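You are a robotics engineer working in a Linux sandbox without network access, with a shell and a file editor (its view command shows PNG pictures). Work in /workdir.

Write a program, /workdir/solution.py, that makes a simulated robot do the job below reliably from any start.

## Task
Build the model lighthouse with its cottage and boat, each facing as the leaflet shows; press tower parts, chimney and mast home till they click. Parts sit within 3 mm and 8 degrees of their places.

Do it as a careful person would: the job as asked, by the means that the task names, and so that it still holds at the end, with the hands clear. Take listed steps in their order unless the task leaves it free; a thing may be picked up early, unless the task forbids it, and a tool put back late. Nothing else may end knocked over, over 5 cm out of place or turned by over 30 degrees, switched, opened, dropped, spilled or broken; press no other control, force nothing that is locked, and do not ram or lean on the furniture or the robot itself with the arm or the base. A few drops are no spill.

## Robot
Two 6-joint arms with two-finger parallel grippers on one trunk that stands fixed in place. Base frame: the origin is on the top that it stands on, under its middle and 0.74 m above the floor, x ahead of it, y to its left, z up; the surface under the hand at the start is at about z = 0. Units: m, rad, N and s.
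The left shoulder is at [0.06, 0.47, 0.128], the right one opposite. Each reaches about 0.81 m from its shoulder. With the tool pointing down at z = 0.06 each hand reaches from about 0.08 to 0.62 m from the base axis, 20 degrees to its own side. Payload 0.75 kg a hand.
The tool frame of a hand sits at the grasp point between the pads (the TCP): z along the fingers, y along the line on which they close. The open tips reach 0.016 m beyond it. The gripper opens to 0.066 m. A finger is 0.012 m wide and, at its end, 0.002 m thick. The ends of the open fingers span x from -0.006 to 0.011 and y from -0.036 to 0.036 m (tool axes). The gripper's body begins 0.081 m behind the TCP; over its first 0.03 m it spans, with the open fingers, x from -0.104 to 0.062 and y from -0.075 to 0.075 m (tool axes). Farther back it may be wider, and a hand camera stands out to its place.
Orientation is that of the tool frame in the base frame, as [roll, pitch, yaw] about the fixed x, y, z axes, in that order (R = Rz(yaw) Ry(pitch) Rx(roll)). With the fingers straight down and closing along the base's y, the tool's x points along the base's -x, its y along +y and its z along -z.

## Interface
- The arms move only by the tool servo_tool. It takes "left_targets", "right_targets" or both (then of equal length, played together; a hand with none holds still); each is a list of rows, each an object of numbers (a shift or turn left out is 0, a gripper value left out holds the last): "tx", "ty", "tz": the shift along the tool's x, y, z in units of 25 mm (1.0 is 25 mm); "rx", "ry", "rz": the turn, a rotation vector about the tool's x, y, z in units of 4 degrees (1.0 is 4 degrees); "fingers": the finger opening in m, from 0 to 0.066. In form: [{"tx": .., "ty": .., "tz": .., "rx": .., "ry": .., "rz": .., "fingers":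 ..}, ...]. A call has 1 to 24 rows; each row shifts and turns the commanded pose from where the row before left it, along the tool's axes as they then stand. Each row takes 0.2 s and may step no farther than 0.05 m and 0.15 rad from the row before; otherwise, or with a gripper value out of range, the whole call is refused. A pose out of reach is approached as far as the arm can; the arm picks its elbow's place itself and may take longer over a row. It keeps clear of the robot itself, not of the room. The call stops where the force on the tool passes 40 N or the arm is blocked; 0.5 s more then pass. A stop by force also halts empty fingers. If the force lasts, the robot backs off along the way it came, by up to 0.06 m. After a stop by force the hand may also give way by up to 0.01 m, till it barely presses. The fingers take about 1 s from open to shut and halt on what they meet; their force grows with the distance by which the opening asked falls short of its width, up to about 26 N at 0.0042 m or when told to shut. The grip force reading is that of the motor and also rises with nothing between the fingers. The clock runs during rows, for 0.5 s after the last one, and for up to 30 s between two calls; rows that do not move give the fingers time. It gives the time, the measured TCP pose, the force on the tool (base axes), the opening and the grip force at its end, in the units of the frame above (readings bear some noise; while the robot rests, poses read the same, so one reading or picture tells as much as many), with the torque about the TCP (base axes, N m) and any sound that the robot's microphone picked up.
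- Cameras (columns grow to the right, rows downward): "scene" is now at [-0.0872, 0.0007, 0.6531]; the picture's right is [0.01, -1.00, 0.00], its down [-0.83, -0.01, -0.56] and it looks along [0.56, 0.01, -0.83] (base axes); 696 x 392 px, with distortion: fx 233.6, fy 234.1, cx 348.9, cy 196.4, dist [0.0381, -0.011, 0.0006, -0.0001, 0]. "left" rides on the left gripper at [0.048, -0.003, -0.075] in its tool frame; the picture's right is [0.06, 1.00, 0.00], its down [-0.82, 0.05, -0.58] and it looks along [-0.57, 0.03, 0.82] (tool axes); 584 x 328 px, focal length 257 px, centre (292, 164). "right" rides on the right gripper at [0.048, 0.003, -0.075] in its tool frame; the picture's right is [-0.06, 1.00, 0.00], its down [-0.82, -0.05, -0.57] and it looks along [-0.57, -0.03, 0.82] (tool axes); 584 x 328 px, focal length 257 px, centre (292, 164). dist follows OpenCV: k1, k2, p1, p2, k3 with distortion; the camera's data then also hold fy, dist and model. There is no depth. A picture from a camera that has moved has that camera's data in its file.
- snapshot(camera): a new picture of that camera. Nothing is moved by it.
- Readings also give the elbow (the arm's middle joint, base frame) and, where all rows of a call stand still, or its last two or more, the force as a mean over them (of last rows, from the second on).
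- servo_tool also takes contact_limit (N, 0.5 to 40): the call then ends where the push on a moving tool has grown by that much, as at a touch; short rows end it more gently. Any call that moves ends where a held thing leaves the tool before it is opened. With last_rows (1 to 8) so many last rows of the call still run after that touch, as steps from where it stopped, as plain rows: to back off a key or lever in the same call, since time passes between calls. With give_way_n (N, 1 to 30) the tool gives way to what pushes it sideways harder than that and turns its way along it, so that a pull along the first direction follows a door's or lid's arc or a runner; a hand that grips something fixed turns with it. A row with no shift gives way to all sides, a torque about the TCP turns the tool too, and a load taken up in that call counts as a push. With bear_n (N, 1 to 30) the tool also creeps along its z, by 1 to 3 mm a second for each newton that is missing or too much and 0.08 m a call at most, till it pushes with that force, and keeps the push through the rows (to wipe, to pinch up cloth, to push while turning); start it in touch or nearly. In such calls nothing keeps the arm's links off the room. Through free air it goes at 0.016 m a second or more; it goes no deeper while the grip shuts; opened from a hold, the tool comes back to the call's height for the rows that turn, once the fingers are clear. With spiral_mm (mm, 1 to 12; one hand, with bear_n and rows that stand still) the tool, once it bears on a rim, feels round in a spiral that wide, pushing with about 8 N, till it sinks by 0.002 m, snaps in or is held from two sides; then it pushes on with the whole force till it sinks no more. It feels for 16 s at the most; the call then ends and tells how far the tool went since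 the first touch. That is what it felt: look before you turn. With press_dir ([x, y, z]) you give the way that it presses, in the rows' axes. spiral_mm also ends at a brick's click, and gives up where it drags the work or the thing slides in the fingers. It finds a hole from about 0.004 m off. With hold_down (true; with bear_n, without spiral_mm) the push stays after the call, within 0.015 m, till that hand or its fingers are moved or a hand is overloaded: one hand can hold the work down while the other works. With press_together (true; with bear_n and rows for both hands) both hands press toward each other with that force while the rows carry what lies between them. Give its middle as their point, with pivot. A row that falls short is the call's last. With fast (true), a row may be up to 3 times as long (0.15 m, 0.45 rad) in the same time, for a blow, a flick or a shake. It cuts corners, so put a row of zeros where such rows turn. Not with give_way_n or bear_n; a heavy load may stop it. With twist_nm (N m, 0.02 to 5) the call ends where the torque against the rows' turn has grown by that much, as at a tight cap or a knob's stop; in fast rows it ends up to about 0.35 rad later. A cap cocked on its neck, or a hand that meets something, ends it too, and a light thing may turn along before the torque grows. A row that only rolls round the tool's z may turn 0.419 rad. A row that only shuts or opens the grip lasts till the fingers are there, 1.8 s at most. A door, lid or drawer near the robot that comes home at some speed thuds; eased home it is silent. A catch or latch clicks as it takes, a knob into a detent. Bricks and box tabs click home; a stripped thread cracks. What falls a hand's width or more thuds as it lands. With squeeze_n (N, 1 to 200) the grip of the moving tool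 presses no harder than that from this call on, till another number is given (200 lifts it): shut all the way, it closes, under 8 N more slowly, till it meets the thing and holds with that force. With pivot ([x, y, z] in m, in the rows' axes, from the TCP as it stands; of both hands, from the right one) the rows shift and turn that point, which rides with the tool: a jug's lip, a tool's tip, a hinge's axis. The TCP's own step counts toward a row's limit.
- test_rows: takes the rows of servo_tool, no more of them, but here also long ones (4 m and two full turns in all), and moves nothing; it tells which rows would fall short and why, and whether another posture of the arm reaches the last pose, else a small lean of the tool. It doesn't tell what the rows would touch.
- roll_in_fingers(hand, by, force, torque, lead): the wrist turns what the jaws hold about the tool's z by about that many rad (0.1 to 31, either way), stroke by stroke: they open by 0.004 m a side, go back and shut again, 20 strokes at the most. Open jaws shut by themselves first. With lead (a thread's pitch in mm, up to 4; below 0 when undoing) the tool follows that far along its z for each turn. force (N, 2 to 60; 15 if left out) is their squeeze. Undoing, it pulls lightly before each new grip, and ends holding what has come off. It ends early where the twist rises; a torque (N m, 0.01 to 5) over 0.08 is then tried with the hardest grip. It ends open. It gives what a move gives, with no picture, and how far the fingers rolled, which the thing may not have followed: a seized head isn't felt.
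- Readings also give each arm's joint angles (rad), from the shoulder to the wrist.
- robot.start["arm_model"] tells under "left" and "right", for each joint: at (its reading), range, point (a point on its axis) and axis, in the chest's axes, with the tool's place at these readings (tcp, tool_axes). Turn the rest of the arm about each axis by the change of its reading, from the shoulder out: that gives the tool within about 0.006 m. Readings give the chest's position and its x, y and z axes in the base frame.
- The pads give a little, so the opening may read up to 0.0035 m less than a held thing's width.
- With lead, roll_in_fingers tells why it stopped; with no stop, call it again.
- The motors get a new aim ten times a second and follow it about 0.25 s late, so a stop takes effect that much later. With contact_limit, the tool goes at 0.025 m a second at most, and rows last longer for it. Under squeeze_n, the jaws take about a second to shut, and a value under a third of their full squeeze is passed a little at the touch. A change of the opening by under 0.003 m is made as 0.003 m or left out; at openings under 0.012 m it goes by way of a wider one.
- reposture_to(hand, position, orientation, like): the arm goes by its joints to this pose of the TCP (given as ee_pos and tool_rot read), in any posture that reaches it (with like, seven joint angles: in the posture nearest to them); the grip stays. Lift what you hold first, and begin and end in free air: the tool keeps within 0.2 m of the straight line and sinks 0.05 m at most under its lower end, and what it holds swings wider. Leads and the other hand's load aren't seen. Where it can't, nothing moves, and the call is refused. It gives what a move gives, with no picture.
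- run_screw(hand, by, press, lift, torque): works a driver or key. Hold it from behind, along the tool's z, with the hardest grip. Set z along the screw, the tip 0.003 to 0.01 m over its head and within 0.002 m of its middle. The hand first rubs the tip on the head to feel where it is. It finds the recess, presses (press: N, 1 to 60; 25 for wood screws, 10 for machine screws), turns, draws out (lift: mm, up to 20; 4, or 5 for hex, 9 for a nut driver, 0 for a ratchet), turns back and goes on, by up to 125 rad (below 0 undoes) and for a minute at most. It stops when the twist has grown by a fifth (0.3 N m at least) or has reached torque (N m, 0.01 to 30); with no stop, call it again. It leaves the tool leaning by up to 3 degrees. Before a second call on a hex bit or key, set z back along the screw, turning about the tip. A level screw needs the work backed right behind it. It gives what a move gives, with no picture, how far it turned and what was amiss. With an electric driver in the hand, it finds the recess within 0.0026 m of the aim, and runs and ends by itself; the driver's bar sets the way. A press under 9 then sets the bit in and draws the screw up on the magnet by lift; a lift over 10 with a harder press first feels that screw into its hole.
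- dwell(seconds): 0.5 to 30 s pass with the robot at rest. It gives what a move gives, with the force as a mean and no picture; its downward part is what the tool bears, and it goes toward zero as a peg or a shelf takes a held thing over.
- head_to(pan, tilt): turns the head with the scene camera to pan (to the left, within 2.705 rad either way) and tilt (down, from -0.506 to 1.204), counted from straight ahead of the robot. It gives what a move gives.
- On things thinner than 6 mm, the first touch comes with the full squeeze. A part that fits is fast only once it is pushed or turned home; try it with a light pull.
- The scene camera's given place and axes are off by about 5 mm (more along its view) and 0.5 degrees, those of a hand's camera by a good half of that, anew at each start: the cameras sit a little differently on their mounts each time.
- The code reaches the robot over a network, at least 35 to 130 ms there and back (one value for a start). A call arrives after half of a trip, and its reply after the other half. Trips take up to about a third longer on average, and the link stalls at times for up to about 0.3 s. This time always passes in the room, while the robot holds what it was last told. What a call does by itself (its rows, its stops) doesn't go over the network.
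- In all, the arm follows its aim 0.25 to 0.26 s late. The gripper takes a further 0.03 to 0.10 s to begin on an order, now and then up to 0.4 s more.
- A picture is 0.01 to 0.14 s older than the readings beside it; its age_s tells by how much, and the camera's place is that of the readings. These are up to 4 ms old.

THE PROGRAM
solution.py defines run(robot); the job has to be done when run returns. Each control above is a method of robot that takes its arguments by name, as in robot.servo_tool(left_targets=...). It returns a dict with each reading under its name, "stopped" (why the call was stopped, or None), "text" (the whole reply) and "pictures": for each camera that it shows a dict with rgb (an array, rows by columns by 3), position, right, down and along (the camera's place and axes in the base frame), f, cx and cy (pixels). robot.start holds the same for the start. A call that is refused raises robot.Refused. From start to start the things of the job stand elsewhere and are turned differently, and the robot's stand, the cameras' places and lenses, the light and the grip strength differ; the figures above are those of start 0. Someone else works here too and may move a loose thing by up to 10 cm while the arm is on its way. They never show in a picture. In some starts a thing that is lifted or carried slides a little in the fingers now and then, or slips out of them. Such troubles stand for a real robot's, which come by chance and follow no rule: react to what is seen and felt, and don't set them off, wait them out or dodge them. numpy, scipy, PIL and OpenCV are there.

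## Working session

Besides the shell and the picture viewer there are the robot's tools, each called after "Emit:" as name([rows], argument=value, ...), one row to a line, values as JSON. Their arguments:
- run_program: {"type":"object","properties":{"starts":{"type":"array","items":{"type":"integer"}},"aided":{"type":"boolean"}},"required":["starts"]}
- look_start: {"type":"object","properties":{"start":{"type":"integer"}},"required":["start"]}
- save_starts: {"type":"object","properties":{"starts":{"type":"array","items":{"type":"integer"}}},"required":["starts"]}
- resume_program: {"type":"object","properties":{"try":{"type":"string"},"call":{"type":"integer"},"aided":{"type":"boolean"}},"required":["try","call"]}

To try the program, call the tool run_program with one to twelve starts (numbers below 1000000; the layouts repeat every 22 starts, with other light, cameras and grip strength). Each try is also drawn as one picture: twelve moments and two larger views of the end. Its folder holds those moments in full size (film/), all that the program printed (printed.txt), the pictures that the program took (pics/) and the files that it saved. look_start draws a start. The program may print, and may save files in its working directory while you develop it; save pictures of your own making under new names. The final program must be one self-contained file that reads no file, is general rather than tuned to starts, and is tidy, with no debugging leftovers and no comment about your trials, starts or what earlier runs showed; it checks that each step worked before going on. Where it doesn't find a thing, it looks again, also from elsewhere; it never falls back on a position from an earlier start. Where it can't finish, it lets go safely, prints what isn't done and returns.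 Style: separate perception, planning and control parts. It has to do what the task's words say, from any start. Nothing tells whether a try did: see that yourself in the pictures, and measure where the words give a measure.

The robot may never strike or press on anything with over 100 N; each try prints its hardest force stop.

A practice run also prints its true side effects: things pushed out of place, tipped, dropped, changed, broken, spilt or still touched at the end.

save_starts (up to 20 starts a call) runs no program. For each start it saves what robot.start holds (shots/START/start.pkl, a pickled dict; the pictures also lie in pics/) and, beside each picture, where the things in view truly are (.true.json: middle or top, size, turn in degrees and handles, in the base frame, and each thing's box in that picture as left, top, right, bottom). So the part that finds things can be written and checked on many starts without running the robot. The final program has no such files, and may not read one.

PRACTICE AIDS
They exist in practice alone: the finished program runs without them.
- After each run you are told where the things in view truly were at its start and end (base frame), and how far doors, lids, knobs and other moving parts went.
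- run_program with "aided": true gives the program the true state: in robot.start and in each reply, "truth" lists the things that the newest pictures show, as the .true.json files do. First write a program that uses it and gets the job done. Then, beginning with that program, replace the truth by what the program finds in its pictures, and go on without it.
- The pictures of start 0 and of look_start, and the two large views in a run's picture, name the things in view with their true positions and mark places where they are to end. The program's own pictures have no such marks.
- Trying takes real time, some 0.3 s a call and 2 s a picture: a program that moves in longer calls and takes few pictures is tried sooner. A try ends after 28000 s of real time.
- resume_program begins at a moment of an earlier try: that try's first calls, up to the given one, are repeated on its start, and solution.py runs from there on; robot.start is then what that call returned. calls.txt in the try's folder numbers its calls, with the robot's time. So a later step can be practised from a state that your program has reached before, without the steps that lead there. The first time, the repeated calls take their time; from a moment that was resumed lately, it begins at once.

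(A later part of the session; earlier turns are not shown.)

```bash
cd /workdir && cat src/85_hands.py src/90_job.py
```

```text
# ======================================================================================
# Control: picking, fitting and pressing
# ======================================================================================

SLIPS = ((3 * MM, 7 * DEG), (7 * MM, 18 * DEG))    # so far a piece may have slid and turned in the fingers
EMPTY = 0.0015    # fingers that shut to this opening hold nothing
TOUCH = 9         # the greatest force for trying a piece on its peg
ALOFT = 0.12      # from this height on, a small push from the side undoes the joints of the tower


def untried(misses):
    """Where a peg most likely is, from where it is thought to be, after it has been missed at these places."""
    places = np.mgrid[-4:4.1:0.25, -4:4.1:0.25].reshape(2, -1).T * MM
    nearness = np.exp(-(norm(places - np.reshape(misses, (-1, 1, 2))) / (1.3 * MM)) ** 2)
    return places[(np.log(1 - 0.7 * nearness).sum(0) - 0.5 * (norm(places) / (1.5 * MM)) ** 2).argmax()]


class Handler:
    """Carries out one move."""

    HARDEST = 30      # under more force the pads slide
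    HOVER = 3 * MM    # from this height the fingers take their last look

    def __init__(self, scout, move):
        self.scout, self.world, self.move = scout, scout.world, move
        self.arm, self.thing = scout.arms[move.side], move.thing
        self.width = None     # the opening when the piece was gripped
        self.close = False    # the fingers are down among the things

    def holding(self):
        return self.thing.parent is self.arm.tool

    def opening(self):
        return self.world.openings[self.arm.side]

    def joints(self, tool, shift=0):
        joints = self.arm.tool.joints_for(shifted(tool, shift))
        if not np.isfinite(joints).all():
            raise Trouble(f"the {self.arm.side} arm can't reach so far")
        return joints

    def glide(self, tool, start, end, steps):
        """Creeps along a line of shifts from a pose that may change as more becomes known."""
        self.close = True
        for shift in np.linspace(start, end, steps + 1)[1:]:
            self.arm.creep(self.joints(tool(), shift))

    def draw_back(self, fitting):
        arm = self.arm
        start = arm.tool.at(arm.aim)
        over, clear = approach(self.thing.kind, start, fitting)
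        if np.isfinite([arm.tool.joints_for(shifted(start, shift)) for shift in (over, clear)]).all():
            self.glide(lambda: start, 0 * over, over, 4)
            arm.follow([self.joints(start, clear)], 0.012)
        else:
            arm.follow([arm.aim - (0, 0.08, 0, 0, 0, 0)], 0.008)
        self.close = False

    def watch(self, things, shifted_by):
        """Takes a look, making sure that the loose things around are still where they were."""
        shot = self.scout.look(self.arm, things, shifted_by)
        for thing in self.scout.audit(shot):
            raise Trouble(f"the {thing.name} isn't where it was")
        return shot

    def watch_resting(self):
        thing = self.thing
        self.watch(self.scout.landmarks(thing.middle(), thing) + [thing], {thing: resting_doubt(thing.kind, thing.placed(), 4 * MM, 8 * DEG)})

    def slip_doubt(self, shift, angle):
        """The covariance of the piece if it has slid, mostly up or down, and turned about the line between the pads."""
        across = self.arm.tool.placed()[:3, 1]
        ahead = unit(np.cross(across, UP))
        carry = lever(-self.thing.placed()[:3, :3] @ self.move.hold.contact) @ np.kron(np.eye(2), np.c_[ahead, across, np.cross(ahead, across)])
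        return carry @ spread(shift * np.array([0.45, 0.1, 1]), angle * np.array([0.25, 1, 0.25])) @ carry.T

    def watch_held(self, others=(), shifted_by=()):
        """Looks at how the fingers have the piece, and at other things."""
        thing = self.thing
        if abs(self.opening() - self.width) > 2.5 * MM:
            raise Trouble(f"the fingers no longer hold the {thing.name} properly")
        self.world.loosen(thing, spread(0.15 * MM, 0.25 * DEG))
        shot = self.watch([thing, *others], {thing: self.slip_doubt(*SLIPS[0]), **dict(shifted_by)})
        if shot.qualities.get(thing.name, 1) < GOOD_FIT and (self.world.sight(shot, thing, self.slip_doubt(*SLIPS[1])) or 0) < thing.faintest:
            raise Trouble(f"the {thing.name} doesn't show where the fingers should have it")

    def grasp_pose(self):
        return self.thing.placed() @ self.move.hold.tool

    def grasp(self):
        arm, thing = self.scout.call(self.move.side), self.thing
        thing.pose = self.move.source if thing.parent is None else inverse(thing.parent.placed()) @ self.move.source
        over, clear = approach(thing.kind, self.grasp_pose(), False)
        arm.grip(opening_for(self.move.hold.width))
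        arm.travel(self.joints(self.grasp_pose(), clear))
        for start, end, steps in ((clear, (clear + over) / 2, 2), ((clear + over) / 2, over, 3), (over, self.HOVER * UP, 4)):
            self.watch_resting()
            self.glide(self.grasp_pose, start, end, steps)
        self.watch_resting()
        self.close_in()

    def close_in(self):
        """Brings the open fingers the last bit to the piece, and shuts them."""
        arm, thing, hold = self.arm, self.thing, self.move.hold
        for _ in range(5):
            arm.creep(self.joints(self.grasp_pose()))
            if norm(arm.error()) < 1.2 * MM:
                break
        if norm(arm.error()) > 4 * MM:
            raise Trouble(f"the fingers don't get down to the {thing.name}")
        arm.grip(0)
        self.width, thing.examined = self.opening(), False
        if not max(hold.width - 0.004 if hold.exact else 0.005, EMPTY) < self.width < hold.width + 0.003:
            raise Trouble(f"the fingers don't get hold of the {thing.name}")
        self.take_hold()

    def lift(self):
        self.draw_back(self.thing.kind.rise > self.thing.kind.depth)
        self.watch_held()

    def take_hold(self):
        """Enters that the piece has been drawn between the pads and now rides with the tool."""
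        world, thing, tool, hold = self.world, self.thing, self.arm.tool, self.move.hold
        centre, across, pose = tool.placed()[:3, 3], tool.placed()[:3, 1], thing.placed()
        noise = spread(0.5 * MM, (1.5 if hold.exact else 15) * DEG)
        noise[:3, :3] += np.outer(across, across) * (2 * MM) ** 2
        world.belief.attach(thing, tool, noise)
        if hold.exact:
            row = np.r_[across, np.cross(pose[:3, :3] @ hold.contact, across)]
            middle = shifted(pose, across * ((centre - apply(pose, hold.contact)) @ across))
            world.belief.measure(thing, tool, middle, np.outer(row, row) / (0.3 * MM) ** 2)

    def let_go(self, fitting):
        """Opens the fingers, leaving the piece in its seat or on the ground."""
        arm, thing = self.arm, self.thing
        if fitting:
            self.world.reseat(thing, 0, spread(0.8 * MM, 1.5 * DEG))
        else:
            self.world.belief.attach(thing, None, spread(0.5 * MM, DEG))
        thing.suspect = fitting
        arm.grip(opening_for(self.move.hold.width, fitting))

    def back_off(self):
        """Gets clear after trouble. A piece that is no longer between the fingers is lost."""
        arm, thing = self.arm, self.thing
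        arm.relax()
        if self.holding() and (thing.home or self.world.clicked(thing) or self.world.on_peg(thing)):
            self.let_go(True)
        elif self.holding():
            arm.grip(0)
            if self.opening() < EMPTY:
                self.world.belief.attach(thing, None, spread(MM, DEG))
                thing.lost, thing.suspect = True, self.move.final and norm(self.world.misfit(thing)[:2]) < 0.03
        elif self.close:
            arm.grip(max(opening_for(self.move.hold.width), self.opening()))
        if self.close:
            self.draw_back(True)

    def lower(self, stroke, point, aim, done, most=TOUCH):
        """Lowers a point of the piece onto an aim, and on till done or till it stands firmly on something."""
        force = 0
        for _ in range(20):
            before = point()
            if done() or force > most:
                break
            if before[2] > aim[2] + 0.7 * MM and force <= 3:
                stroke.steer(0.5 * np.r_[aim[:2] - stroke.landing(before, aim[2]), 0])
            stroke.push(force, max(force - 3, 0))
            force = force + 3 if point()[2] > before[2] - 0.7 * MM else max(force - 3, 0)

    def set_down(self):
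        """Puts the piece on the table or a tray."""
        arm, thing, target, hold = self.arm, self.thing, self.move.target, self.move.hold

        def tool():
            pose = target @ (inverse(thing.pose) if hold.exact else hold.tool)
            lowest = apply(pose @ thing.pose, thing.kind.mesh.hull)[:, 2].min()
            return shifted(pose, UP * (self.world.floor(target[None, :3, 3])[0] - lowest))

        over, clear = approach(thing.kind, tool(), False)
        arm.travel(self.joints(tool(), clear))
        self.scout.look(arm, [thing] + self.scout.landmarks(target[:3, 3], thing), {thing: self.slip_doubt(*SLIPS[0])})
        self.glide(tool, clear, over, 4)
        self.glide(tool, over, 6 * MM * UP, 3)

        def point():
            return (arm.tool.placed() - tool())[:3, 3]

        self.lower(Stroke(arm), point, np.zeros(3), lambda: point()[2] < -8 * MM)
        arm.relax()
        self.let_go(False)
        self.draw_back(False)

    def surroundings(self):
        """The island, what the piece goes onto and the other fitted pieces around."""
        below = [self.world.things[kind.name] for kind in stack(self.thing.kind)[-2::-1]]
        return [self.world.things["island"], *below[:3], *[other for other in self.world.near(self.thing.middle(), 0.1) if other.home][:3]]

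    def watch_fit(self):
        island = self.world.things["island"]
        self.watch_held(self.surroundings(), {island: resting_doubt(island.kind, island.placed(), 3 * MM, 1.5 * DEG)})

    def miss(self):
        return self.world.misfit(self.thing)[:3]

    def fit(self):
        """Takes the piece over its peg and tries it on, looking again after a few tries. A low piece is pressed in the same grip."""
        thing, world, kind, misses = self.thing, self.world, self.thing.kind, []
        seat, aloft = inverse(world.seat(kind)) @ self.move.target, world.seat(kind)[2, 3] > ALOFT

        def tool():
            return world.seat(kind) @ seat @ inverse(thing.pose)

        over, clear = approach(kind, tool(), True)
        hover = UP * (kind.depth + 6) * MM
        self.arm.travel(self.joints(tool(), clear))
        self.watch_fit()
        self.glide(tool, clear, over, 4)
        for _ in range(4):
            self.watch_fit()
            self.glide(tool, over, hover, int(norm(over - hover) / (4 * MM)) + 1)
            self.watch_fit()
            if self.try_on(misses):
                return self.leave() if aloft else self.push_home()
            self.arm.relax()
            self.glide(tool, hover, over, 2)
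        raise Trouble(f"the {thing.name} doesn't go onto its peg")

    def try_on(self, misses):
        """Lowers the piece a few times, each time where its peg most likely is. Tells whether it has gone on."""
        stroke, depth = Stroke(self.arm), self.thing.kind.depth * MM

        def entered():
            return self.world.clicked(self.thing) or self.miss()[2] < depth - 3.3 * MM

        for _ in range(3):
            self.lower(stroke, self.miss, np.r_[untried(misses), depth], entered)
            if entered():
                return True
            misses.append(self.miss()[:2])
            stroke.steer(0.7 * np.r_[untried(misses) - misses[-1], 0])
            for effort in (1, 1, 2, 2, 3):
                if self.miss()[2] < depth + 2 * MM:
                    stroke.lift(effort)
        return False

    def leave(self):
        self.let_go(True)
        self.draw_back(True)

    def push_home(self):
        self.press()
        self.arm.relax()
        self.leave()

    def press(self):
        """Pushes straight down, harder step by step till something clicks or slides. Gives the stroke."""
        world, stroke, start, clicks = self.world, Stroke(self.arm), self.miss(), self.world.clicks
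        stroke.stay, last = self.arm.tool.joints + LAG_RESTING, start
        with suppress(Trouble):
            for force in range(3, (self.HARDEST if self.thing.kind.clicks else TOUCH) + 1, 3):
                for _ in range(4):
                    if world.clicked(self.thing) or world.clicks > clicks or self.arm.force() > 37:
                        return stroke
                    stroke.push(force, force + 1)
                    now = self.miss()
                    sunk, aside, last = last[2] - now[2], (now - start) * (1, 1, 0), now
                    if now[2] < -4.5 * MM or (force > 15 and now[2] < -1.5 * MM and sunk > 1.2 * MM):
                        return stroke
                    stroke.steer(-sunk * UP - 0.7 * unit(aside) * max(norm(aside) - 0.3 * MM, 0))
                    if norm(aside) < 1.2 * MM and sunk < 1.5 * MM:
                        break
        return stroke


class Presser(Handler):
    """Presses a piece that is on its peg home with the fingertips, which leave it free to find its way."""

    HARDEST, HOVER = 42, 10 * MM

    def close_in(self):
        self.arm.grip(self.move.hold.width)

    def miss(self):
        """How far the fingertips are beside the top of the piece, and how far over the height that it has when it is home."""
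        contact = self.move.hold.contact
        top = np.r_[apply(self.thing.placed(), contact)[:2], apply(self.world.own_seat(self.thing), contact)[2]]
        return apply(self.arm.tool.placed() @ inverse(self.move.hold.tool), contact) - top

    def push_home(self):
        self.lower(Stroke(self.arm), self.miss, (self.world.misfit(self.thing)[2] + 2.5 * MM) * UP,
                   lambda: self.world.clicked(self.thing) or self.miss()[2] < -4.5 * MM, 3)
        self.press().lift(2)
        self.leave()
# ======================================================================================
# Control: the job
# ======================================================================================

MOST_STEPS, MOST_PRESSES = 20, 20    # for one part


class Job:
    def __init__(self, robot):
        self.robot, self.world = robot, World(robot.start)
        self.arms = {side: Arm(robot, self.world, side) for side in SIDES}
        self.scout = Scout(robot, self.world, self.arms)
        self.handler, self.failed, self.steps = None, {kind: [] for kind in PARTS}, Counter()
        self.presses = Counter()    # how often each thing has been pressed again since it was put on
        self.weak = set()           # the things whose joints have been undone and shut again
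        self.unheard = 0            # joints that wouldn't click, however they were pressed

    def pending(self):
        return [kind for kind in PARTS if kind not in [thing.kind for thing in self.world.fitted()]]

    def attempt(self, action, *arguments):
        """Tells whether an action worked, and gets clear if it didn't."""
        try:
            action(*arguments)
            return True
        except (Trouble, self.robot.Refused, np.linalg.LinAlgError) as trouble:
            print(f"Trying again: {trouble}")
            if self.handler is not None:
                self.failed[self.handler.thing.kind].append(self.handler.move)
                with suppress(Trouble, self.robot.Refused):
                    self.handler.back_off()
            return False

    def prepare(self):
        for action in (self.brace, self.scout.survey_table, self.scout.take_stock):
            if not any(self.attempt(action) for _ in range(3)):
                raise GiveUp("the kit can't be made out")

    def brace(self):
        for arm in self.arms.values():
            arm.sync(arm.tool.joints + LAG_RESTING)

    def build(self):
        while self.pending():
            kind = self.pending()[0]
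            self.step(kind)
            if kind not in self.pending():
                self.secure(self.world.things[kind.name])
            if not self.pending():
                self.attempt(self.scout.review)

    def step(self, kind):
        self.steps[kind] += 1
        if self.steps[kind] > MOST_STEPS:
            raise GiveUp(f"the {kind.name} can't be got into its place")
        self.attempt(self.advance, kind)

    def advance(self, kind):
        """Takes a part one move toward its place."""
        world, scout, handler = self.world, self.scout, self.handler
        if handler is not None and handler.holding():
            scout.find_fixtures()
            return self.put_away()
        self.handler = None
        scout.find_fixtures()
        if kind.name in world.things and world.things[kind.name].suspect:
            scout.inspect(world.things[kind.name])
        scout.find_missing()
        thing = world.things[kind.name]
        settled = self.presses[thing] or not kind.clicks
        if thing.parent is not None and (world.clicked(thing) or (settled and world.sits(thing))):
            return scout.accept(thing)
        if world.covered(thing) or (world.on_peg(thing) and not self.presses[thing]):
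            return self.press_again(thing)
        if thing.parent is None and not thing.examined and (kind.facings > 1 or not thing.upright() or self.steps[kind] > 1):
            scout.examine(thing)
            scout.find_missing()
        self.carry(thing)

    def carry(self, thing):
        self.world.clicks += min(self.world.undone(), 0)
        self.presses[thing] = 0
        thing.examined, thing.suspect = False, thing.parent is not None
        handler = self.handler = Handler(self.scout, plan_move(self.world, thing, self.failed[thing.kind]))
        handler.grasp()
        handler.lift()
        if handler.move.final:
            handler.move = plan_onward(self.world, handler.move, True)
        handler.fit() if handler.move.final else handler.set_down()

    def press_again(self, thing):
        """Presses a piece that is on its peg, by turns on its top and in a grip."""
        self.handler, kind, ways = None, thing.kind, [(Handler, exact_holds)]
        self.scout.find_fixtures()
        if kind.top and not self.world.covered(thing):
            ways.insert((self.presses[thing] + kind.slippery) % 2, (Presser, top_holds))
        for handler, holds in ways:
            move = plan_press(self.world, thing, holds(kind), self.failed[kind])
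            if move is not None:
                self.handler = handler(self.scout, move)
                self.handler.grasp()
                self.presses[thing] += 1
                return self.handler.push_home()
        self.presses[thing] += 1
        raise Trouble(f"no arm can get at the {thing.name} to press it")

    def secure(self, latest):
        """Presses fitted pieces again as long as a joint is undone. A piece clicks only when it is pressed itself."""
        world, turns, pops = self.world, Counter(), self.world.pops
        fitted = sorted((thing for thing in world.fitted() if thing.kind.clicks),
                        key=lambda thing: (stack(thing.kind)[0] is not stack(latest.kind)[0], thing.kind is PARTS[0]))
        for _ in range(MOST_PRESSES):
            if world.pops > pops:
                turns, pops = Counter(), world.pops
            doubtful, undone = [thing for thing in fitted if (thing is latest or pops) and turns[thing] < 2], world.undone()
            if undone <= 0 or not doubtful:
                break
            thing = min(doubtful, key=lambda thing: (turns[thing], thing not in self.weak))
            turns[thing] += 1
            self.attempt(self.press_again, thing)
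            self.scout.accept(thing)
            if world.undone() < undone and thing is not latest:
                self.weak.add(thing)
        self.unheard += max(world.undone(), 0)
        world.clicks, world.pops = world.clicks + max(world.undone(), 0), 0

    def wind_up(self):
        """Puts down what is still held, takes the hands away and tells what isn't done."""
        handler = self.handler
        if handler is not None and handler.holding() and not any(self.attempt(self.put_away) for _ in range(2)):
            print(f"The {handler.thing.name} is still in the {handler.arm.side} hand.")
        self.handler = None
        for side in SIDES:
            if not self.world.held(side):
                self.attempt(self.scout.park, side)
        if self.unheard:
            print(f"Not done: {self.unheard} of the joints gave no click.")
        if self.pending():
            print("Not done: " + ", ".join(kind.name for kind in self.pending()) + ".")
        elif not self.unheard:
            print("The model is built.")

    def put_away(self):
        self.handler.move = plan_onward(self.world, self.handler.move, False)
        self.handler.set_down()


def run(robot):
    job = Job(robot)
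    try:
        job.prepare()
        job.build()
    except GiveUp as reason:
        print(f"Giving up: {reason}.")
    finally:
        job.wind_up()
```

```bash
cd /workdir && cat src/64_holds.py
```

```text
# ======================================================================================
# Planning: grasps and regrasps
# ======================================================================================

STIFFNESS = np.array([50, 370, 330, 40, 145, 40])   # of the joints, in N m / rad
PAD = np.array([2.5, 0, 16]) * MM                   # the middle of the fingers' ends in the tool frame
TIP_CORNERS = PAD + np.array([(-6, 0, 0), (6, 0, 0)]) * MM
CARRYING_LEAN, PRESSING_LEAN = 62 * DEG, 92 * DEG   # so far the fingers may lean from straight down
REGRASP, GRAZE = 4, 20                              # the costs of one more move, and of nearly touching something


@dataclass(eq=False)
class Hold:
    """A way to grip a piece."""
    tool: np.ndarray        # in the piece's frame
    contact: np.ndarray     # likewise, midway between the pads
    width: float
    exact: bool             # the piece stays as it is when the fingers close
    cost: float


def level_from_above(upward, lean=CARRYING_LEAN):
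    """Whether a tool points down enough and closes level; upward is the vertical in the tool's frame."""
    return (upward[..., 2] < -np.cos(lean)) & (np.abs(upward[..., 1]) < 0.14)


def hold_at(contact, rotation, bite, resting):
    """The tool's pose with a contact so far behind the fingertips, raised to keep them off the ground in all resting poses."""
    tool = frame(contact - rotation @ (PAD - UP * bite), rotation)
    for rest in resting:
        if level_from_above(rest[2, :3] @ rotation):
            tool = shifted(tool, rest[2, :3] * max(2.2 * MM - apply(rest @ tool, TIP_CORNERS)[:, 2].min(), 0))
    return tool


@lru_cache
def exact_holds(kind):
    resting = [pose for rest in rests(kind) for pose in (spun(kind, rest) if abs(rest[2, 2]) < 0.97 else [rest])]
    return [Hold(hold_at(np.array(contact) * MM, rotation, bite * MM, resting), np.array(contact) * MM, width * MM, True, cost)
            for cost, grips in ((0, kind.grips), (2.5, kind.spare_grips)) for azimuth, width, contact, bite in grips
            for rotation in leaning(azimuth * DEG, np.arange(-180, 180, 5) * DEG)]


@lru_cache
def top_holds(kind):
    """Ways to press a piece with the lower corners of the fingertips on its top, in line with its axis."""
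    width, contact = kind.top[0] * MM, UP * kind.top[1] * MM
    return [Hold(frame(contact - rotation @ TIP_CORNERS[int(lean > 0)], rotation), contact, width, True, 0)
            for azimuth, *_ in kind.grips for lean in np.r_[-60:-9:5, 10:61:5] for rotation in [leaning(azimuth * DEG, lean * DEG)]]


def pinches(kind, pose):
    """Rough holds from all round, in the middle and at the near end, good enough to shift a piece on the ground."""
    pose, middle = spun(kind, pose)[0], np.array(kind.grips[0][2]) * MM
    rest, hull = shifted(pose, -UP * apply(pose, kind.mesh.hull)[:, 2].min()), kind.mesh.hull - middle
    holds = []
    for azimuth in np.arange(0, 360, 360 if kind.round and abs(pose[2, 2]) > 0.97 else 10) * DEG:
        ahead, across = turn(2, azimuth).T[:2] @ pose[:3, :3]
        width, near = 2 * np.abs(hull @ across).max(), (hull @ ahead).min() + 0.015
        for shift in ([0, near] if near < -0.005 else [0]) if width < WIDE_OPEN - 0.006 else []:
            contact = middle + shift * ahead
            holds += [Hold(hold_at(contact, rotation, 3 * MM, [rest]), contact, width, False, 1.5 - 60 * shift)
                      for rotation in pose[:3, :3].T @ leaning(azimuth, np.array([0, 20, 35, 42, 47, 50, 53, 56]) * DEG)]
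    return holds


def opening_for(width, fitting=False):
    return min(width + (0.009 if fitting else 0.016), WIDE_OPEN)


def approach(kind, tool, fitting):
    """The shifts from a tool's pose at a piece to the station just over it, and to the one clear of it."""
    back = -tool[..., :3, 2]
    sideways = back[..., 2:] < np.cos(CARRYING_LEAN + 0.5 * DEG)
    over = np.where(sideways, 0.03 * back, UP * ((kind.rise + 14) if fitting else 20) * MM)
    return over, over + np.where(sideways | fitting, 0.04 * back, 0.025 * back + 0.03 * UP)


def yielding(side, joints, force):
    """How far the joints give under a force that the fingertips exert."""
    matrix = jacobian(side, joints)
    torque = np.cross(forward(side, joints)[..., :3, :3] @ (PAD / 2), force)
    return ((matrix[..., :3, :] * force[:, None]).sum(-2) + (matrix[..., 3:, :] * torque[..., None]).sum(-2)) / STIFFNESS


def spun(kind, pose):
    """The poses of a piece that differ from this one only by its symmetry, as far as they suit a level grip."""
    if not kind.round:
        return pose @ frame(rotation=turn(2, np.arange(kind.fold) * 2 * np.pi / kind.fold))
    angles = np.arange(0, 360, 10) * DEG if abs(pose[2, 2]) > 0.97 else np.arctan2(pose[2, 1], pose[2, 0]) + np.array([0, np.pi])
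    poses = pose @ frame(rotation=turn(2, angles))
    if kind.reversible and pose[2, 2] < 0.97:
        return np.r_[poses, poses @ frame(2 * kind.mesh.middle, turn(1, np.pi))]
    return poses


@dataclass
class Move:
    """One arm takes a piece from where it is and puts it elsewhere."""
    thing: Thing
    side: str
    hold: Hold
    source: np.ndarray      # the poses of the piece; a round one is turned about its axis to suit the hold
    target: np.ndarray
    final: bool             # the target is its seat


class Station:
    """A place where a piece is picked up or put down, fitted or only pressed, with the cost for each arm and hold."""

    def __init__(self, world, thing, holds, pose, fitting=False, pressing=False):
        self.world, self.thing, self.holds, self.checked = world, thing, holds, False
        self.fitting, self.pressing = fitting, pressing
        self.poses = spun(thing.kind, pose)
        held, exact = np.array([hold.tool for hold in holds]), np.array([hold.exact for hold in holds])
        as_it_lies = (self.poses[:, 2, :3] @ spun(thing.kind, thing.placed())[0, 2, :3] > 0.99) & (not fitting)
        level = level_from_above(self.poses[:, 2, :3] @ held[:, :3, :3], PRESSING_LEAN if pressing else CARRYING_LEAN)
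        self.hold, self.spin = np.nonzero(level & (exact[:, None] | as_it_lies))
        self.tools = self.poses[self.spin] @ held[self.hold]
        self.shifts = [0 * UP, *approach(thing.kind, self.tools, fitting)]
        self.joints = {side: np.array([world.tools[side].joints_for(shifted(self.tools, shift)) for shift in self.shifts])
                       for side in SIDES}
        self.costs = {side: self.posture_costs(side) + np.array([hold.cost for hold in holds])[self.hold] for side in SIDES}

    def posture_costs(self, side):
        joints = self.joints[side]
        lean = np.arctan2(-self.tools[:, 2, 0], -self.tools[:, 2, 2])
        cost = strain(joints).max(0) + np.where(np.ptp(joints, axis=0).max(1) < 0.9, 0, np.inf)
        if self.pressing:
            cost += (lean / (50 * DEG)) ** 2 + 2 * (lean > CARRYING_LEAN)
        else:
            cost += ((lean - 22 * DEG) / ((30 if self.fitting else 50) * DEG)) ** 2
        if (self.fitting or self.pressing) and self.thing.kind.clicks:
            cost += (norm(yielding(side, joints[0], -20 * UP)) / 0.045) ** 2
        return np.where(np.isfinite(cost), cost, np.inf)

    def check(self, least=0.0):
        """Adds the cost of coming close to other things; gaps under the least aren't allowed. The balls are a little too large."""
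        room, widths = Room(self.world, without=[self.thing]), np.array([hold.width for hold in self.holds])[self.hold].round(3)
        for side in SIDES:
            for width in np.unique(widths[np.isfinite(self.costs[side])]):
                some = np.flatnonzero(np.isfinite(self.costs[side]) & (widths == width))
                joints = self.joints[side][:, some]
                hand = np.vstack([hand_balls(opening_for(width, self.fitting)), hand_balls(width)[len(HAND_BALLS):]])
                balls = arm_balls(self.world.tools[side], np.r_[joints, [joints[1:].mean(0)]], hand)
                gaps, radii = room.gaps(balls).min(0), balls[0, ..., 3]
                wanted = 3 * MM + 0.35 * radii
                lifted = carried(shifted(self.poses[self.spin[some]], self.shifts[2][some]), piece_balls(self.thing.kind))
                load = FAR if self.pressing else room.gaps(lifted).min(1)
                cost = shortfall(gaps, wanted, wanted).sum(1) + GRAZE * (gaps.min(1) < 0) + shortfall(load, 0.015, 0.015)
                self.costs[side][some] += np.where(((gaps + 0.12 * radii).min(1) > least) & (load > 0), cost, np.inf)
        self.checked = True

    def table(self):
        """The least cost for each arm and hold."""
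        table = np.full((2, len(self.holds)), np.inf)
        for row, side in zip(table, SIDES):
            np.minimum.at(row, self.hold, self.costs[side])
        return table.ravel()

    def pose_for(self, side, hold):
        return self.poses[self.spin[np.where(self.hold == hold, self.costs[side], np.inf).argmin()]]


def free_spots(world, thing, shared=False, count=12):
    """Level places, spread over the reach of either arm or of both, where a piece can be put with room around it."""
    places, radius = ground_grid(0.005 if shared else 0.01), thing.kind.mesh.radius
    reaches = np.sort([norm((places - SHOULDER[side])[:, :2]) for side in SIDES], 0)
    places = places[world.ground.firm(places, radius + 0.04) & (reaches[0] > 0.33) & (places[:, 0] > 0.22)
                    & (np.abs(places[:, 1]) < 0.5) & (reaches[1] < 0.73 if shared else reaches[0] < 0.66)]
    places[:, 2] = world.floor(places)
    room = Room(world, without=[thing])
    ring = np.c_[turn(2, np.arange(12) * 30 * DEG)[:, 0] * (radius + (0.003 if shared else 0.008)), np.full(12, MM)]
    even = room.gaps(carried(frame(places + 0.008 * UP), np.r_[ring, ring * (0.5, 0.5, 1, 1)])).min(1) > 0.006
    even &= np.ptp(world.floor((places[:, None] + ring[:, :3]).reshape(-1, 3)).reshape(len(places), -1), axis=1) == 0
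    places = places[even & (shared | (places[:, 2] < SEA_TOP * MM / 2))]
    space = room.gaps(carried(frame(places + 0.03 * UP), ring * (1.5, 1.5, 1, 0))).mean(1)
    spots, apart = [], np.full(len(places), 0.15)
    while len(spots) < count and len(places) and apart.max() > 0.015:
        spots.append(places[(apart * space ** 2).argmax()])
        apart = np.minimum(apart, norm(places - spots[-1]))
    return spots


def spare_stations(world, thing, holds, resting, suitable=lambda spot: True):
    spots = free_spots(world, thing) + free_spots(world, thing, True, 16)
    return [Station(world, thing, holds, shifted(pose, spot)) for spot in filter(suitable, spots)
            for rest in resting for pose in orientations(thing.kind, rest, 30)]


def first_move(source, ways, goals, penalties=0):
    """The cost and the first move of the cheapest chain from the source, maybe by way of other stations, to one of the goals."""
    stations = [source, *ways, *goals]
    tables = np.array([station.table() for station in stations]) + penalties
    while True:
        to_go = np.where(np.arange(len(stations)) > len(ways), 0, np.inf)
        for _ in range(4):
            to_go = np.minimum(to_go, REGRASP + (tables + (tables + to_go[:, None]).min(0)).min(1))
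        if np.isinf(to_go[0]):
            return np.inf, None
        holds, chain, onward = [], [0], (tables + to_go[:, None]).min(0)
        while to_go[chain[-1]]:
            holds.append((tables[chain[-1]] + onward).argmin())
            chain.append((tables[:, holds[-1]] + to_go).argmin())
        unchecked = [index for index in chain if not stations[index].checked]
        if not unchecked:
            side, hold = divmod(holds[0], len(source.holds))
            side, target = SIDES[side], stations[chain[1]]
            return to_go[0], Move(source.thing, side, source.holds[hold], source.pose_for(side, hold),
                                  target.pose_for(side, hold), target.fitting)
        for index in unchecked:
            stations[index].check()
            tables[index] = stations[index].table() + penalties


def shunned(holds, failed):
    """Extra costs for the holds that are like those of moves that have failed."""
    axes = np.array([hold.tool[:3, 2] for hold in holds])
    costs = np.zeros((len(SIDES), len(holds)))
    for move in failed:
        costs[SIDES.index(move.side)] += 1.5 * (axes @ move.hold.tool[:3, 2] > 0.99)
    return costs.ravel()


def stable_rests(kind):
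    """The resting poses in which a piece can be left; the beacon stands upright only in its holder."""
    return rests(kind)[1:2] if kind.stand == "holder" else [
        rest for rest in rests(kind) if (np.abs(np.abs(rest[2, :3]).max() - 1) < 0.01 and not (kind.lathed and rest[2, 2] < -0.9))]


def move_to_seat(world, thing, failed):
    """The cost of bringing a piece to its seat, and the next move: straight there, or to another place if no one hold does well.

    A piece whose facing matters but isn't clear is first stood up in the open, so that it can be seen.
    """
    kind, pose, holds = thing.kind, thing.placed(), exact_holds(thing.kind)

    def goals():
        if kind.facings > 1 and not (thing.faced and thing.upright()) and not world.on_peg(thing):
            return spare_stations(world, thing, holds, rests(kind)[:1], lambda spot: norm(spot - thing.middle()) > 0.06)
        return [Station(world, thing, holds, world.seat(kind), True)]

    cost, move = first_move(Station(world, thing, holds, pose), [], goals(), shunned(holds, failed))
    if cost < 2 * REGRASP + 3 or world.on_peg(thing):
        return cost, move
    holds, resting = holds + pinches(kind, pose), stable_rests(kind)
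    ways = spare_stations(world, thing, holds, resting[:1] if thing.upright() else resting)
    return first_move(Station(world, thing, holds, pose), ways, goals(), shunned(holds, failed))


def move_aside(world, thing, places, distance):
    """A move that takes a piece so far away from some places, or None."""
    holds = exact_holds(thing.kind)
    goals = spare_stations(world, thing, holds, [nearest_rest(thing.kind, thing.placed())], lambda spot: norm(spot - places).min() > distance)
    return first_move(Station(world, thing, holds, thing.placed()), [], goals)[1]


def plan_move(world, thing, failed=()):
    """The next move for a piece, or one that takes a loose piece out of its way."""
    (cost, move), ends = move_to_seat(world, thing, failed), np.array([thing.middle(), world.seat(thing.kind)[:3, 3]])
    for other in dict.fromkeys(world.near(ends[0], 0.18) + world.near(ends[1], 0.1)):
        if cost > GRAZE + 2 * REGRASP and other is not thing and other.kind.on and other.parent is None:
            other.lost = True
            helps = move_to_seat(world, thing, failed)[0] + 0.75 * GRAZE < cost
            other.lost = False
            aside = move_aside(world, other, ends, 0.2) if helps else None
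            if aside is not None:
                return aside
    if move is None:
        raise Trouble(f"no arm can bring the {thing.name} to its place")
    return move


def plan_press(world, thing, holds, failed=()):
    """The best of these holds on a piece that is on its peg, or None."""
    station = Station(world, thing, holds, thing.placed(), pressing=True)
    station.check()
    costs = station.table() + shunned(holds, failed)
    if costs.min() > 3 * GRAZE:
        return None
    side, hold = divmod(costs.argmin(), len(holds))
    pose = station.pose_for(SIDES[side], hold)
    return Move(thing, SIDES[side], holds[hold], pose, pose, True)


def plan_onward(world, move, seat):
    """The rest of a move, with the piece just as the fingers now have it: to its seat if wanted and possible, else to the ground."""
    thing, side = move.thing, move.side
    hold = Hold(inverse(thing.pose), move.hold.contact, move.hold.width, True, 0)
    for resting in [None] * seat + [stable_rests(thing.kind)[:1], rests(thing.kind), [thing.placed()]]:
        stations = [Station(world, thing, [hold], world.seat(thing.kind), True)] if resting is None else spare_stations(
            world, thing, [hold], [lying(thing.kind, -rest[2, :3]) for rest in resting])
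        for station in stations:
            station.check(-2 * MM)
        best = min(stations, key=lambda station: station.costs[side].min(initial=np.inf), default=None)
        if best and np.isfinite(best.costs[side].min(initial=np.inf)):
            return Move(thing, side, hold, move.source, best.pose_for(side, 0), best.fitting)
    raise Trouble(f"there is no place to put the {thing.name} down")
```

```bash
cd /workdir && cat dev/x_trace.py dev/x5.py dev/x9.py dev/t61.py dev/ed.py; cat dev/sm.py; ls runs | tail -20
```

```text
# tracing wrapper round the real program: log.txt (details), short prints, overlay pictures v###.jpg, checkpoints ck####.pkl
exec(open('/workdir/dev/aid.py').read())
import sys,pickle,time,traceback,os,io
LOG=open('log.txt','w',buffering=1)
def log(*a): print(*a,file=LOG)
CAP=globals().get('CAP',1700); CAP_S=globals().get('CAP_S',4000); T0=time.time(); RESUME=globals().get('RESUME'); HOOK=globals().get('HOOK'); FIX=globals().get('FIX')
class Spy:
    def __init__(s,robot):
        s.robot,s.start,s.Refused,s.truth,s.n,s.log=robot,robot.start,robot.Refused,{},0,[]; s.see(robot.start)
    def see(s,r):
        for t in r.get('truth') or []:
            if t['name'] in TRUE: s.truth[TRUE[t['name']]]=dict(t,n=s.n)
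    def __getattr__(s,name):
        def call(**kw):
            if s.n>CAP or time.time()-T0>CAP_S: raise SystemError('dev cap')
            try: r=getattr(s.robot,name)(**kw)
            except s.Refused as e: log('REFUSED',s.n,name,e); s.log.append((name,kw,None)); raise
            s.n+=1; s.see(r); s.log.append((name,kw,{k:v for k,v in r.items() if k!='text'} if KEEP else None))
            if r.get('stopped') or r.get('heard'): log('  !!',s.n,(r.get('stopped') or '')[:150],r.get('heard',''))
            return r
        return call
KEEP=True; SPY=None
class Pk(pickle.Pickler):
    def persistent_id(s,o):
        if isinstance(o,Kind): return 'kind:'+o.name
        if isinstance(o,Spy): return 'robot:'
        if isinstance(o,type) and globals().get(o.__name__) is o and o.__name__ not in('Counter','Rotation'): return 'class:'+o.__name__
class Upk(pickle.Unpickler):
    def persistent_load(s,p):
        a,b=p.split(':'); return KINDS[b] if a=='kind' else SPY if a=='robot' else globals()[b]
JOB=[]
def checkpoint(job):
    JOB[:]=[job]
    with open('ck%04d.pkl'%SPY.n,'wb') as f: Pk(f).dump(job)
def short(n): return n if ' ' not in n else ''.join(x[0] for x in n.split())
def wrap_method(cls,name,before=None,after=None):
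    f=getattr(cls,name)
    def g(self,*a,**k):
        if before: before(self,*a,**k)
        r=f(self,*a,**k)
        if after: after(self,r,*a,**k)
        return r
    setattr(cls,name,g)
def true_rel(w,name):
    """error of the estimate, judged from the island"""
    T=SPY.truth
    if name not in T or T[name]['n']!=SPY.n or 'island' not in T: return ''
    k=KINDS[name]; P=inverse(w.things['island'].placed())@w.things[name].placed(); Q=inverse(true_pose(T['island']))
    e=apply(P,k.mesh.middle)-apply(Q,T[name]['centre'])
    if isinstance(w.things[name].parent,Tool) and k.on!='island' and k.on in T and T[k.on]['n']==SPY.n and w.things[k.on].home:
        e=e-(apply(inverse(w.things['island'].placed()),w.things[k.on].middle())-apply(Q,T[k.on]['centre']))
    return ' err[%s]'%' '.join('%.1f'%v for v in true_pose(T['island'])[:3,:3]@e/MM)+(' yaw %.0f'%np.degrees(wrap(heading(P)-heading(Q)-T[name]['yaw']*DEG)))*(not k.round)+' tilt %d/%.0f'%(T[name]['tilt'],np.degrees(np.arccos(np.clip(P[2,2],-1,1))))
FOCUS=[None]
def after_look(s,shot,arm,things,shifted=()):
    w=s.world; f=FOCUS[0]
    log('  look',SPY.n,arm.side[0],' '.join('%s %.2f%s'%(short(k)[:5],v,'!'*(w.things[k] in shot.absent)) for k,v in shot.qualities.items()),true_rel(w,f.name) if f is not None and not f.lost else '')
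    B=w.bodies(); cv2.imwrite('v%04d.jpg'%SPY.n,label(draw(shot.view,B,[i for i,t in enumerate(w.present()) if t.name in shot.qualities],s=1.5),'%d %s'%(SPY.n,f.name if f else '')),[1,88])
wrap_method(Scout,'look',after=after_look)
def state(arm,tag):
    r=arm.reply; s=arm.side; f=FOCUS[0]; w=arm.world; x=''
    if f is not None and f.parent is arm.tool and w.knows(f.kind.on):
        m=w.misfit(f); d=m[:3]/MM
        if norm(d)<60: x=' rel[%.1f %.1f %.1f] tilt %.1f'%(*d,norm(m[3:5])/DEG)
    h=JOB[0].handler if JOB else None
    if isinstance(h,Presser) and norm(h.miss())<.03: x=' rel[%.1f %.1f %.1f]'%tuple(h.miss()/MM)
    log('   ',SPY.n,tag,'e[%.1f %.1f %.1f]'%tuple(arm.error()/MM),'lag',' '.join('%d'%v for v in (arm.commanded()-arm.tool.joints)*1e3),'F %.0f %.0f %.0f'%tuple(r[s+'_contact_force']),'op %.1f'%(r[s+'_opening']/MM),x)
wrap_method(Arm,'creep',after=lambda a,r,*x,**k:state(a,'creep' if k.get('upright',True) else 'lower'))
wrap_method(Arm,'command_to',after=lambda a,r,*x:state(a,'cmd') if sys._getframe(2).f_code.co_name not in('creep','send') else 0)
wrap_method(Arm,'grip',after=lambda a,r,*x:state(a,'grip'))
wrap_method(Arm,'travel',after=lambda a,r,*x:state(a,'travel'))
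def begin(tag):
    def f(h,*a):
        FOCUS[0]=h.thing; m=h.move; T=(m.source if tag=='pick' else m.target)@m.hold.tool
        log('==',SPY.n,tag,h.thing.name,m.side,'top' if isinstance(h,Presser) else 'exact' if m.hold.exact else 'pinch','w%.0f'%(m.hold.width/MM),'lean %.0f'%np.degrees(np.arctan2(-T[2,0],-T[2,2])),'at',T[:3,3].round(3),'q',h.arm.tool.joints_for(T).round(2))
    return f
for nm in('grasp','fit','set_down'): wrap_method(Handler,nm,before=begin('pick' if nm=='grasp' else nm))
wrap_method(Handler,'back_off',before=lambda h:log('==',SPY.n,'back off'))
wrap_method(Handler,'press',after=lambda h,r,*a:log('  pressed',h.miss()/MM))
wrap_method(World,'sits',after=lambda w,r,t,*a:0 if a else log('  sits',t.name,r,six(w.misfit(t))))
wrap_method(Scout,'accept',before=lambda s,t:log('  accept',six(s.world.misfit(t)),'owed',s.world.undone(t)))
def ins(s,t): FOCUS[0]=t; log('==',SPY.n,'inspect',t.name)
wrap_method(Scout,'inspect',before=ins,after=lambda s,r,t:log('  examined',t.examined,six(s.world.misfit(t))))
wrap_method(Stroke,'push',after=lambda s,r,f,b:state(s.arm,('press%d' if sys._getframe(2).f_code.co_name=='press' else 'lower%d')%f))
wrap_method(Stroke,'lift',after=lambda s,r,f:state(s.arm,'lift'))
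def ex(s,t,*a): FOCUS[0]=t; log('==',SPY.n,'examine',t.name,t.middle().round(3))
wrap_method(Scout,'examine',before=ex,after=lambda s,r,t,*a:log('  examined',t.examined,true_rel(s.world,t.name) if t.examined else ''))
def se(s,*a):
    m=[k.name for k in PARTS if not s.world.knows(k.name)]
    if m: log('==',SPY.n,'search',m)
wrap_method(Scout,'search',before=se)
wrap_method(Scout,'survey_table',before=lambda s:log('==',SPY.n,'survey_table'))
wrap_method(Job,'step',before=lambda j,k:checkpoint(j))
wrap_method(Job,'press_again',before=lambda j,t:log('==',SPY.n,'press again',t.name))
wrap_method(Scout,'review',before=lambda s:log('==',SPY.n,'review'))
_identify=identify
def identify(*a):
    r=_identify(*a); log('  identified',' '.join('%s %.2f'%(short(t.name),v) for t,v in r.items())); return r
_recognise=recognise
def recognise(w,v,t,p):
    r=_recognise(w,v,t,p); log('  recognised %.2f'%r,not t.lost); return r
_facings=facings
def facings(*a):
    P,sc=_facings(*a); far=np.abs(wrap((np.arange(len(sc))-sc.argmax())*2*np.pi/len(sc)))>.22; log('  facings best',sc.argmax(),'margin %.0f'%-sc[far].max()); return P,sc
_init=Trouble.__init__
def init(self,*a): _init(self,*a); log('TROUBLE',SPY.n,str(self)[:200])
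Trouble.__init__=init
if RESUME:
    def _resume(job,robot):
        job.__dict__.update(Upk(open('/workdir/runs/%s/ck%04d.pkl'%RESUME,'rb')).load().__dict__); SPY.n=RESUME[1]; job.prepare=lambda:job.__dict__.pop('prepare'); FIX and FIX(job)
    Job.__init__=_resume
if HOOK: HOOK()
_run=run
def run(robot):
    global SPY
    SPY=Spy(robot); t=time.time()
    try: _run(SPY)
    except Exception: log(traceback.format_exc()); print(traceback.format_exc()[-300:])
    finally:
        print('calls',SPY.n,'real %.0f'%(time.time()-t))
        if KEEP: pickle.dump((SPY.start,SPY.log),open('log.pkl','wb'))
CAP=2200; CAP_S=12000
exec(open('/workdir/dev/x_trace.py').read())
RESUME=('029_start3',336); CAP=800; CAP_S=1800
def FIX(job):
    job.pressed=set(); job.world.pops=0
exec(open('/workdir/dev/x_trace.py').read())
exec(open('/workdir/dev/lib.py').read())
_g=guess_places; LAST=[]
def guess_places(*a,**k): r=_g(*a,**k); LAST[:]=r; return r
ims=[]
for a in sys.argv[2:]:
    if '_' in a:
        st,log=pickle.load(open(f'/workdir/runs/{a}/log.pkl','rb')); R=[r for n,k,r in log if r and n=='snapshot' and k['camera']=='scene']; pic=R[1]['pictures']['scene']; tr=[t for r in [st]+R for t in r.get('truth') or []]
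    else:
        st=pickle.load(open(f'/workdir/shots/{a}/start.pkl','rb')); pic=st['pictures']['scene']; tr=json.load(open(glob.glob(f'/workdir/shots/{a}/**/*scene.true.json',recursive=True)[0])); tr=tr if isinstance(tr,list) else tr['things']
    T={TRUE[t['name']]:t for t in tr if t['name'] in TRUE}; w=World(st); S=Scout(None,w,None); v=View(pic); out=a
    def rep(names): return ' '.join('%.2f/%.0f'%(g.score,min([norm((g.pose[:3,3]-T[n]['centre'])[:2])/MM for n in names if n in T]+[999])) for g in LAST)
    S.spot(v,KINDS['leaflet'],['leaflet'],lambda p:p[:,0]<.45); out+=' L '+rep(['leaflet'])
    if S.spot(v,KINDS['island'],['island'],in_workspace):
        out+=' | I '+rep(['island']); w.ground.survey(v,w.present(),w.things['island'].middle())
        S.spot(v,KINDS['tray'],['first tray','second tray'],lambda p:w.ground.firm(p,.06)); out+=' | T '+rep(['left tray','right tray']); w.ground.survey(v,w.present(),w.things['island'].middle())
    else: out+=' | I '+rep(['island'])
    print(out,flush=True); ims.append(np.hstack([label(draw(v,w.bodies(),s=.6,rot=False),a),plot(w,s=261)[:235]]))
sheet(ims,2,sys.argv[1])
def sub(path,old,new,n=1):
    path='/workdir/'+(path if '/' in path else [f'src/{f}' for f in __import__('os').listdir('/workdir/src') if f.startswith(path)][0])
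    s=open(path).read(); assert s.count(old)==n,(path,old,s.count(old)); open(path,'w').write(s.replace(old,new))
def between(path,start,end,new):
    path='/workdir/'+(path if '/' in path else [f'src/{f}' for f in __import__('os').listdir('/workdir/src') if f.startswith(path)][0])
    s=open(path).read(); assert s.count(start)==1,(start,s.count(start)); a=s.index(start); b=len(s) if end is None else s.index(end,a+1); open(path,'w').write(s[:a]+new+s[b:])
"""one line per move. usage: sm.py runglob [-q: only moves with trouble]"""
import sys,glob,re
quiet='-q' in sys.argv
for d in [d for a in sys.argv[1:] if a[0]!='-' for d in sorted(glob.glob('/workdir/runs/'+a+'*'))]:
    L=open(d+'/log.txt').read().split('\n'); print('#',d.split('/')[-1]); rows=[]; cur=None; low=False
    def ab(s):
        for a,b in(('wide red ring','wrr'),('wide white ring','wwr'),('narrow red ring','nrr'),('narrow white ring','nwr')): s=s.replace(a,b)
        return s
    for l in map(ab,L):
        t=l.split()
        if not t: continue
        if t[0]=='==':
            if t[2] in('fit','set_down') and cur and cur['k']=='pick': cur['s']+=' > %s%s'%('' if t[2]=='fit' else 'DOWN ',t[8]); cur['k']=t[2]; continue
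            cur=dict(k=t[2],s='%s '%t[1]+(' '.join([t[3],t[4][0].upper()+t[8]]+[t[5]]*(t[5]!='exact')) if t[2]=='pick' else ' '.join(t[2:4] if t[2]=='examine' else t[2:9])),x='',tries=0,press=0,q=1,bad=False); rows.append(cur)
        elif cur is None: continue
        elif t[0]=='TROUBLE': cur['x']+=' [T%s %s]'%(t[1],' '.join(t[2:])[:70]); cur['bad']=True
        elif t[0]=='REFUSED': cur['x']+=' [REF %s]'%' '.join(t[1:])[:70]; cur['bad']=True
        elif t[0]=='!!':
            if 'stopped' not in l: cur['x']+=' '+''.join(t[2:])[:20]
        elif t[0]=='sits':
            if not ' True ' in l: cur['x']+=' NOSIT'+l[l.index('['):]; cur['bad']=True
        elif t[0]=='examined': cur['x']+=' '+' '.join(t[1:]); cur['bad']|=t[1]!='True'
        elif t[0]=='recognised': cur['x']+=' '+t[1]
        elif t[0]=='facings': cur['x']+=' m'+t[-1]
        elif t[0]=='look':
            for n,q in re.findall(r'([a-z]+) (\d\.\d\d!?)',l.split('err')[0]):
                if float(q.rstrip('!'))<.4: cur['x']+=' %s@%s:%s'%(n,t[1],q[1:])
        elif t[0]=='Traceback': cur['x']+=' EXC '+[x for x in L if x.strip()][-1][:100]; cur['bad']=True
        elif t[0]=='accept': cur['x']+=' '+' '.join(t[1:]).replace(' owed 0','')
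        if len(t)>1 and t[0].isdigit():
            if t[1][:5]=='lower' and not low: cur['tries']+=1
            if t[1][:5]=='press': cur['press']=max(cur['press'],int(t[1][5:]))
            low=t[1][:5]=='lower'
    for r in rows:
        if not quiet or r['bad'] or r['tries']>2: print(' ',r['s'],('x%d p%d'%(r['tries'],r['press']))*(r['k']=='fit' or r['press']>0),r['x'][:400])
024_start2
025_start2
026_start2
027_start2
028_start2
029_start1
029_start2
029_start3
029_start5
030_start3
031_start3
032_start0
032_start10
032_start11
032_start4
032_start6
032_start7
032_start8
032_start9
033_start15
```

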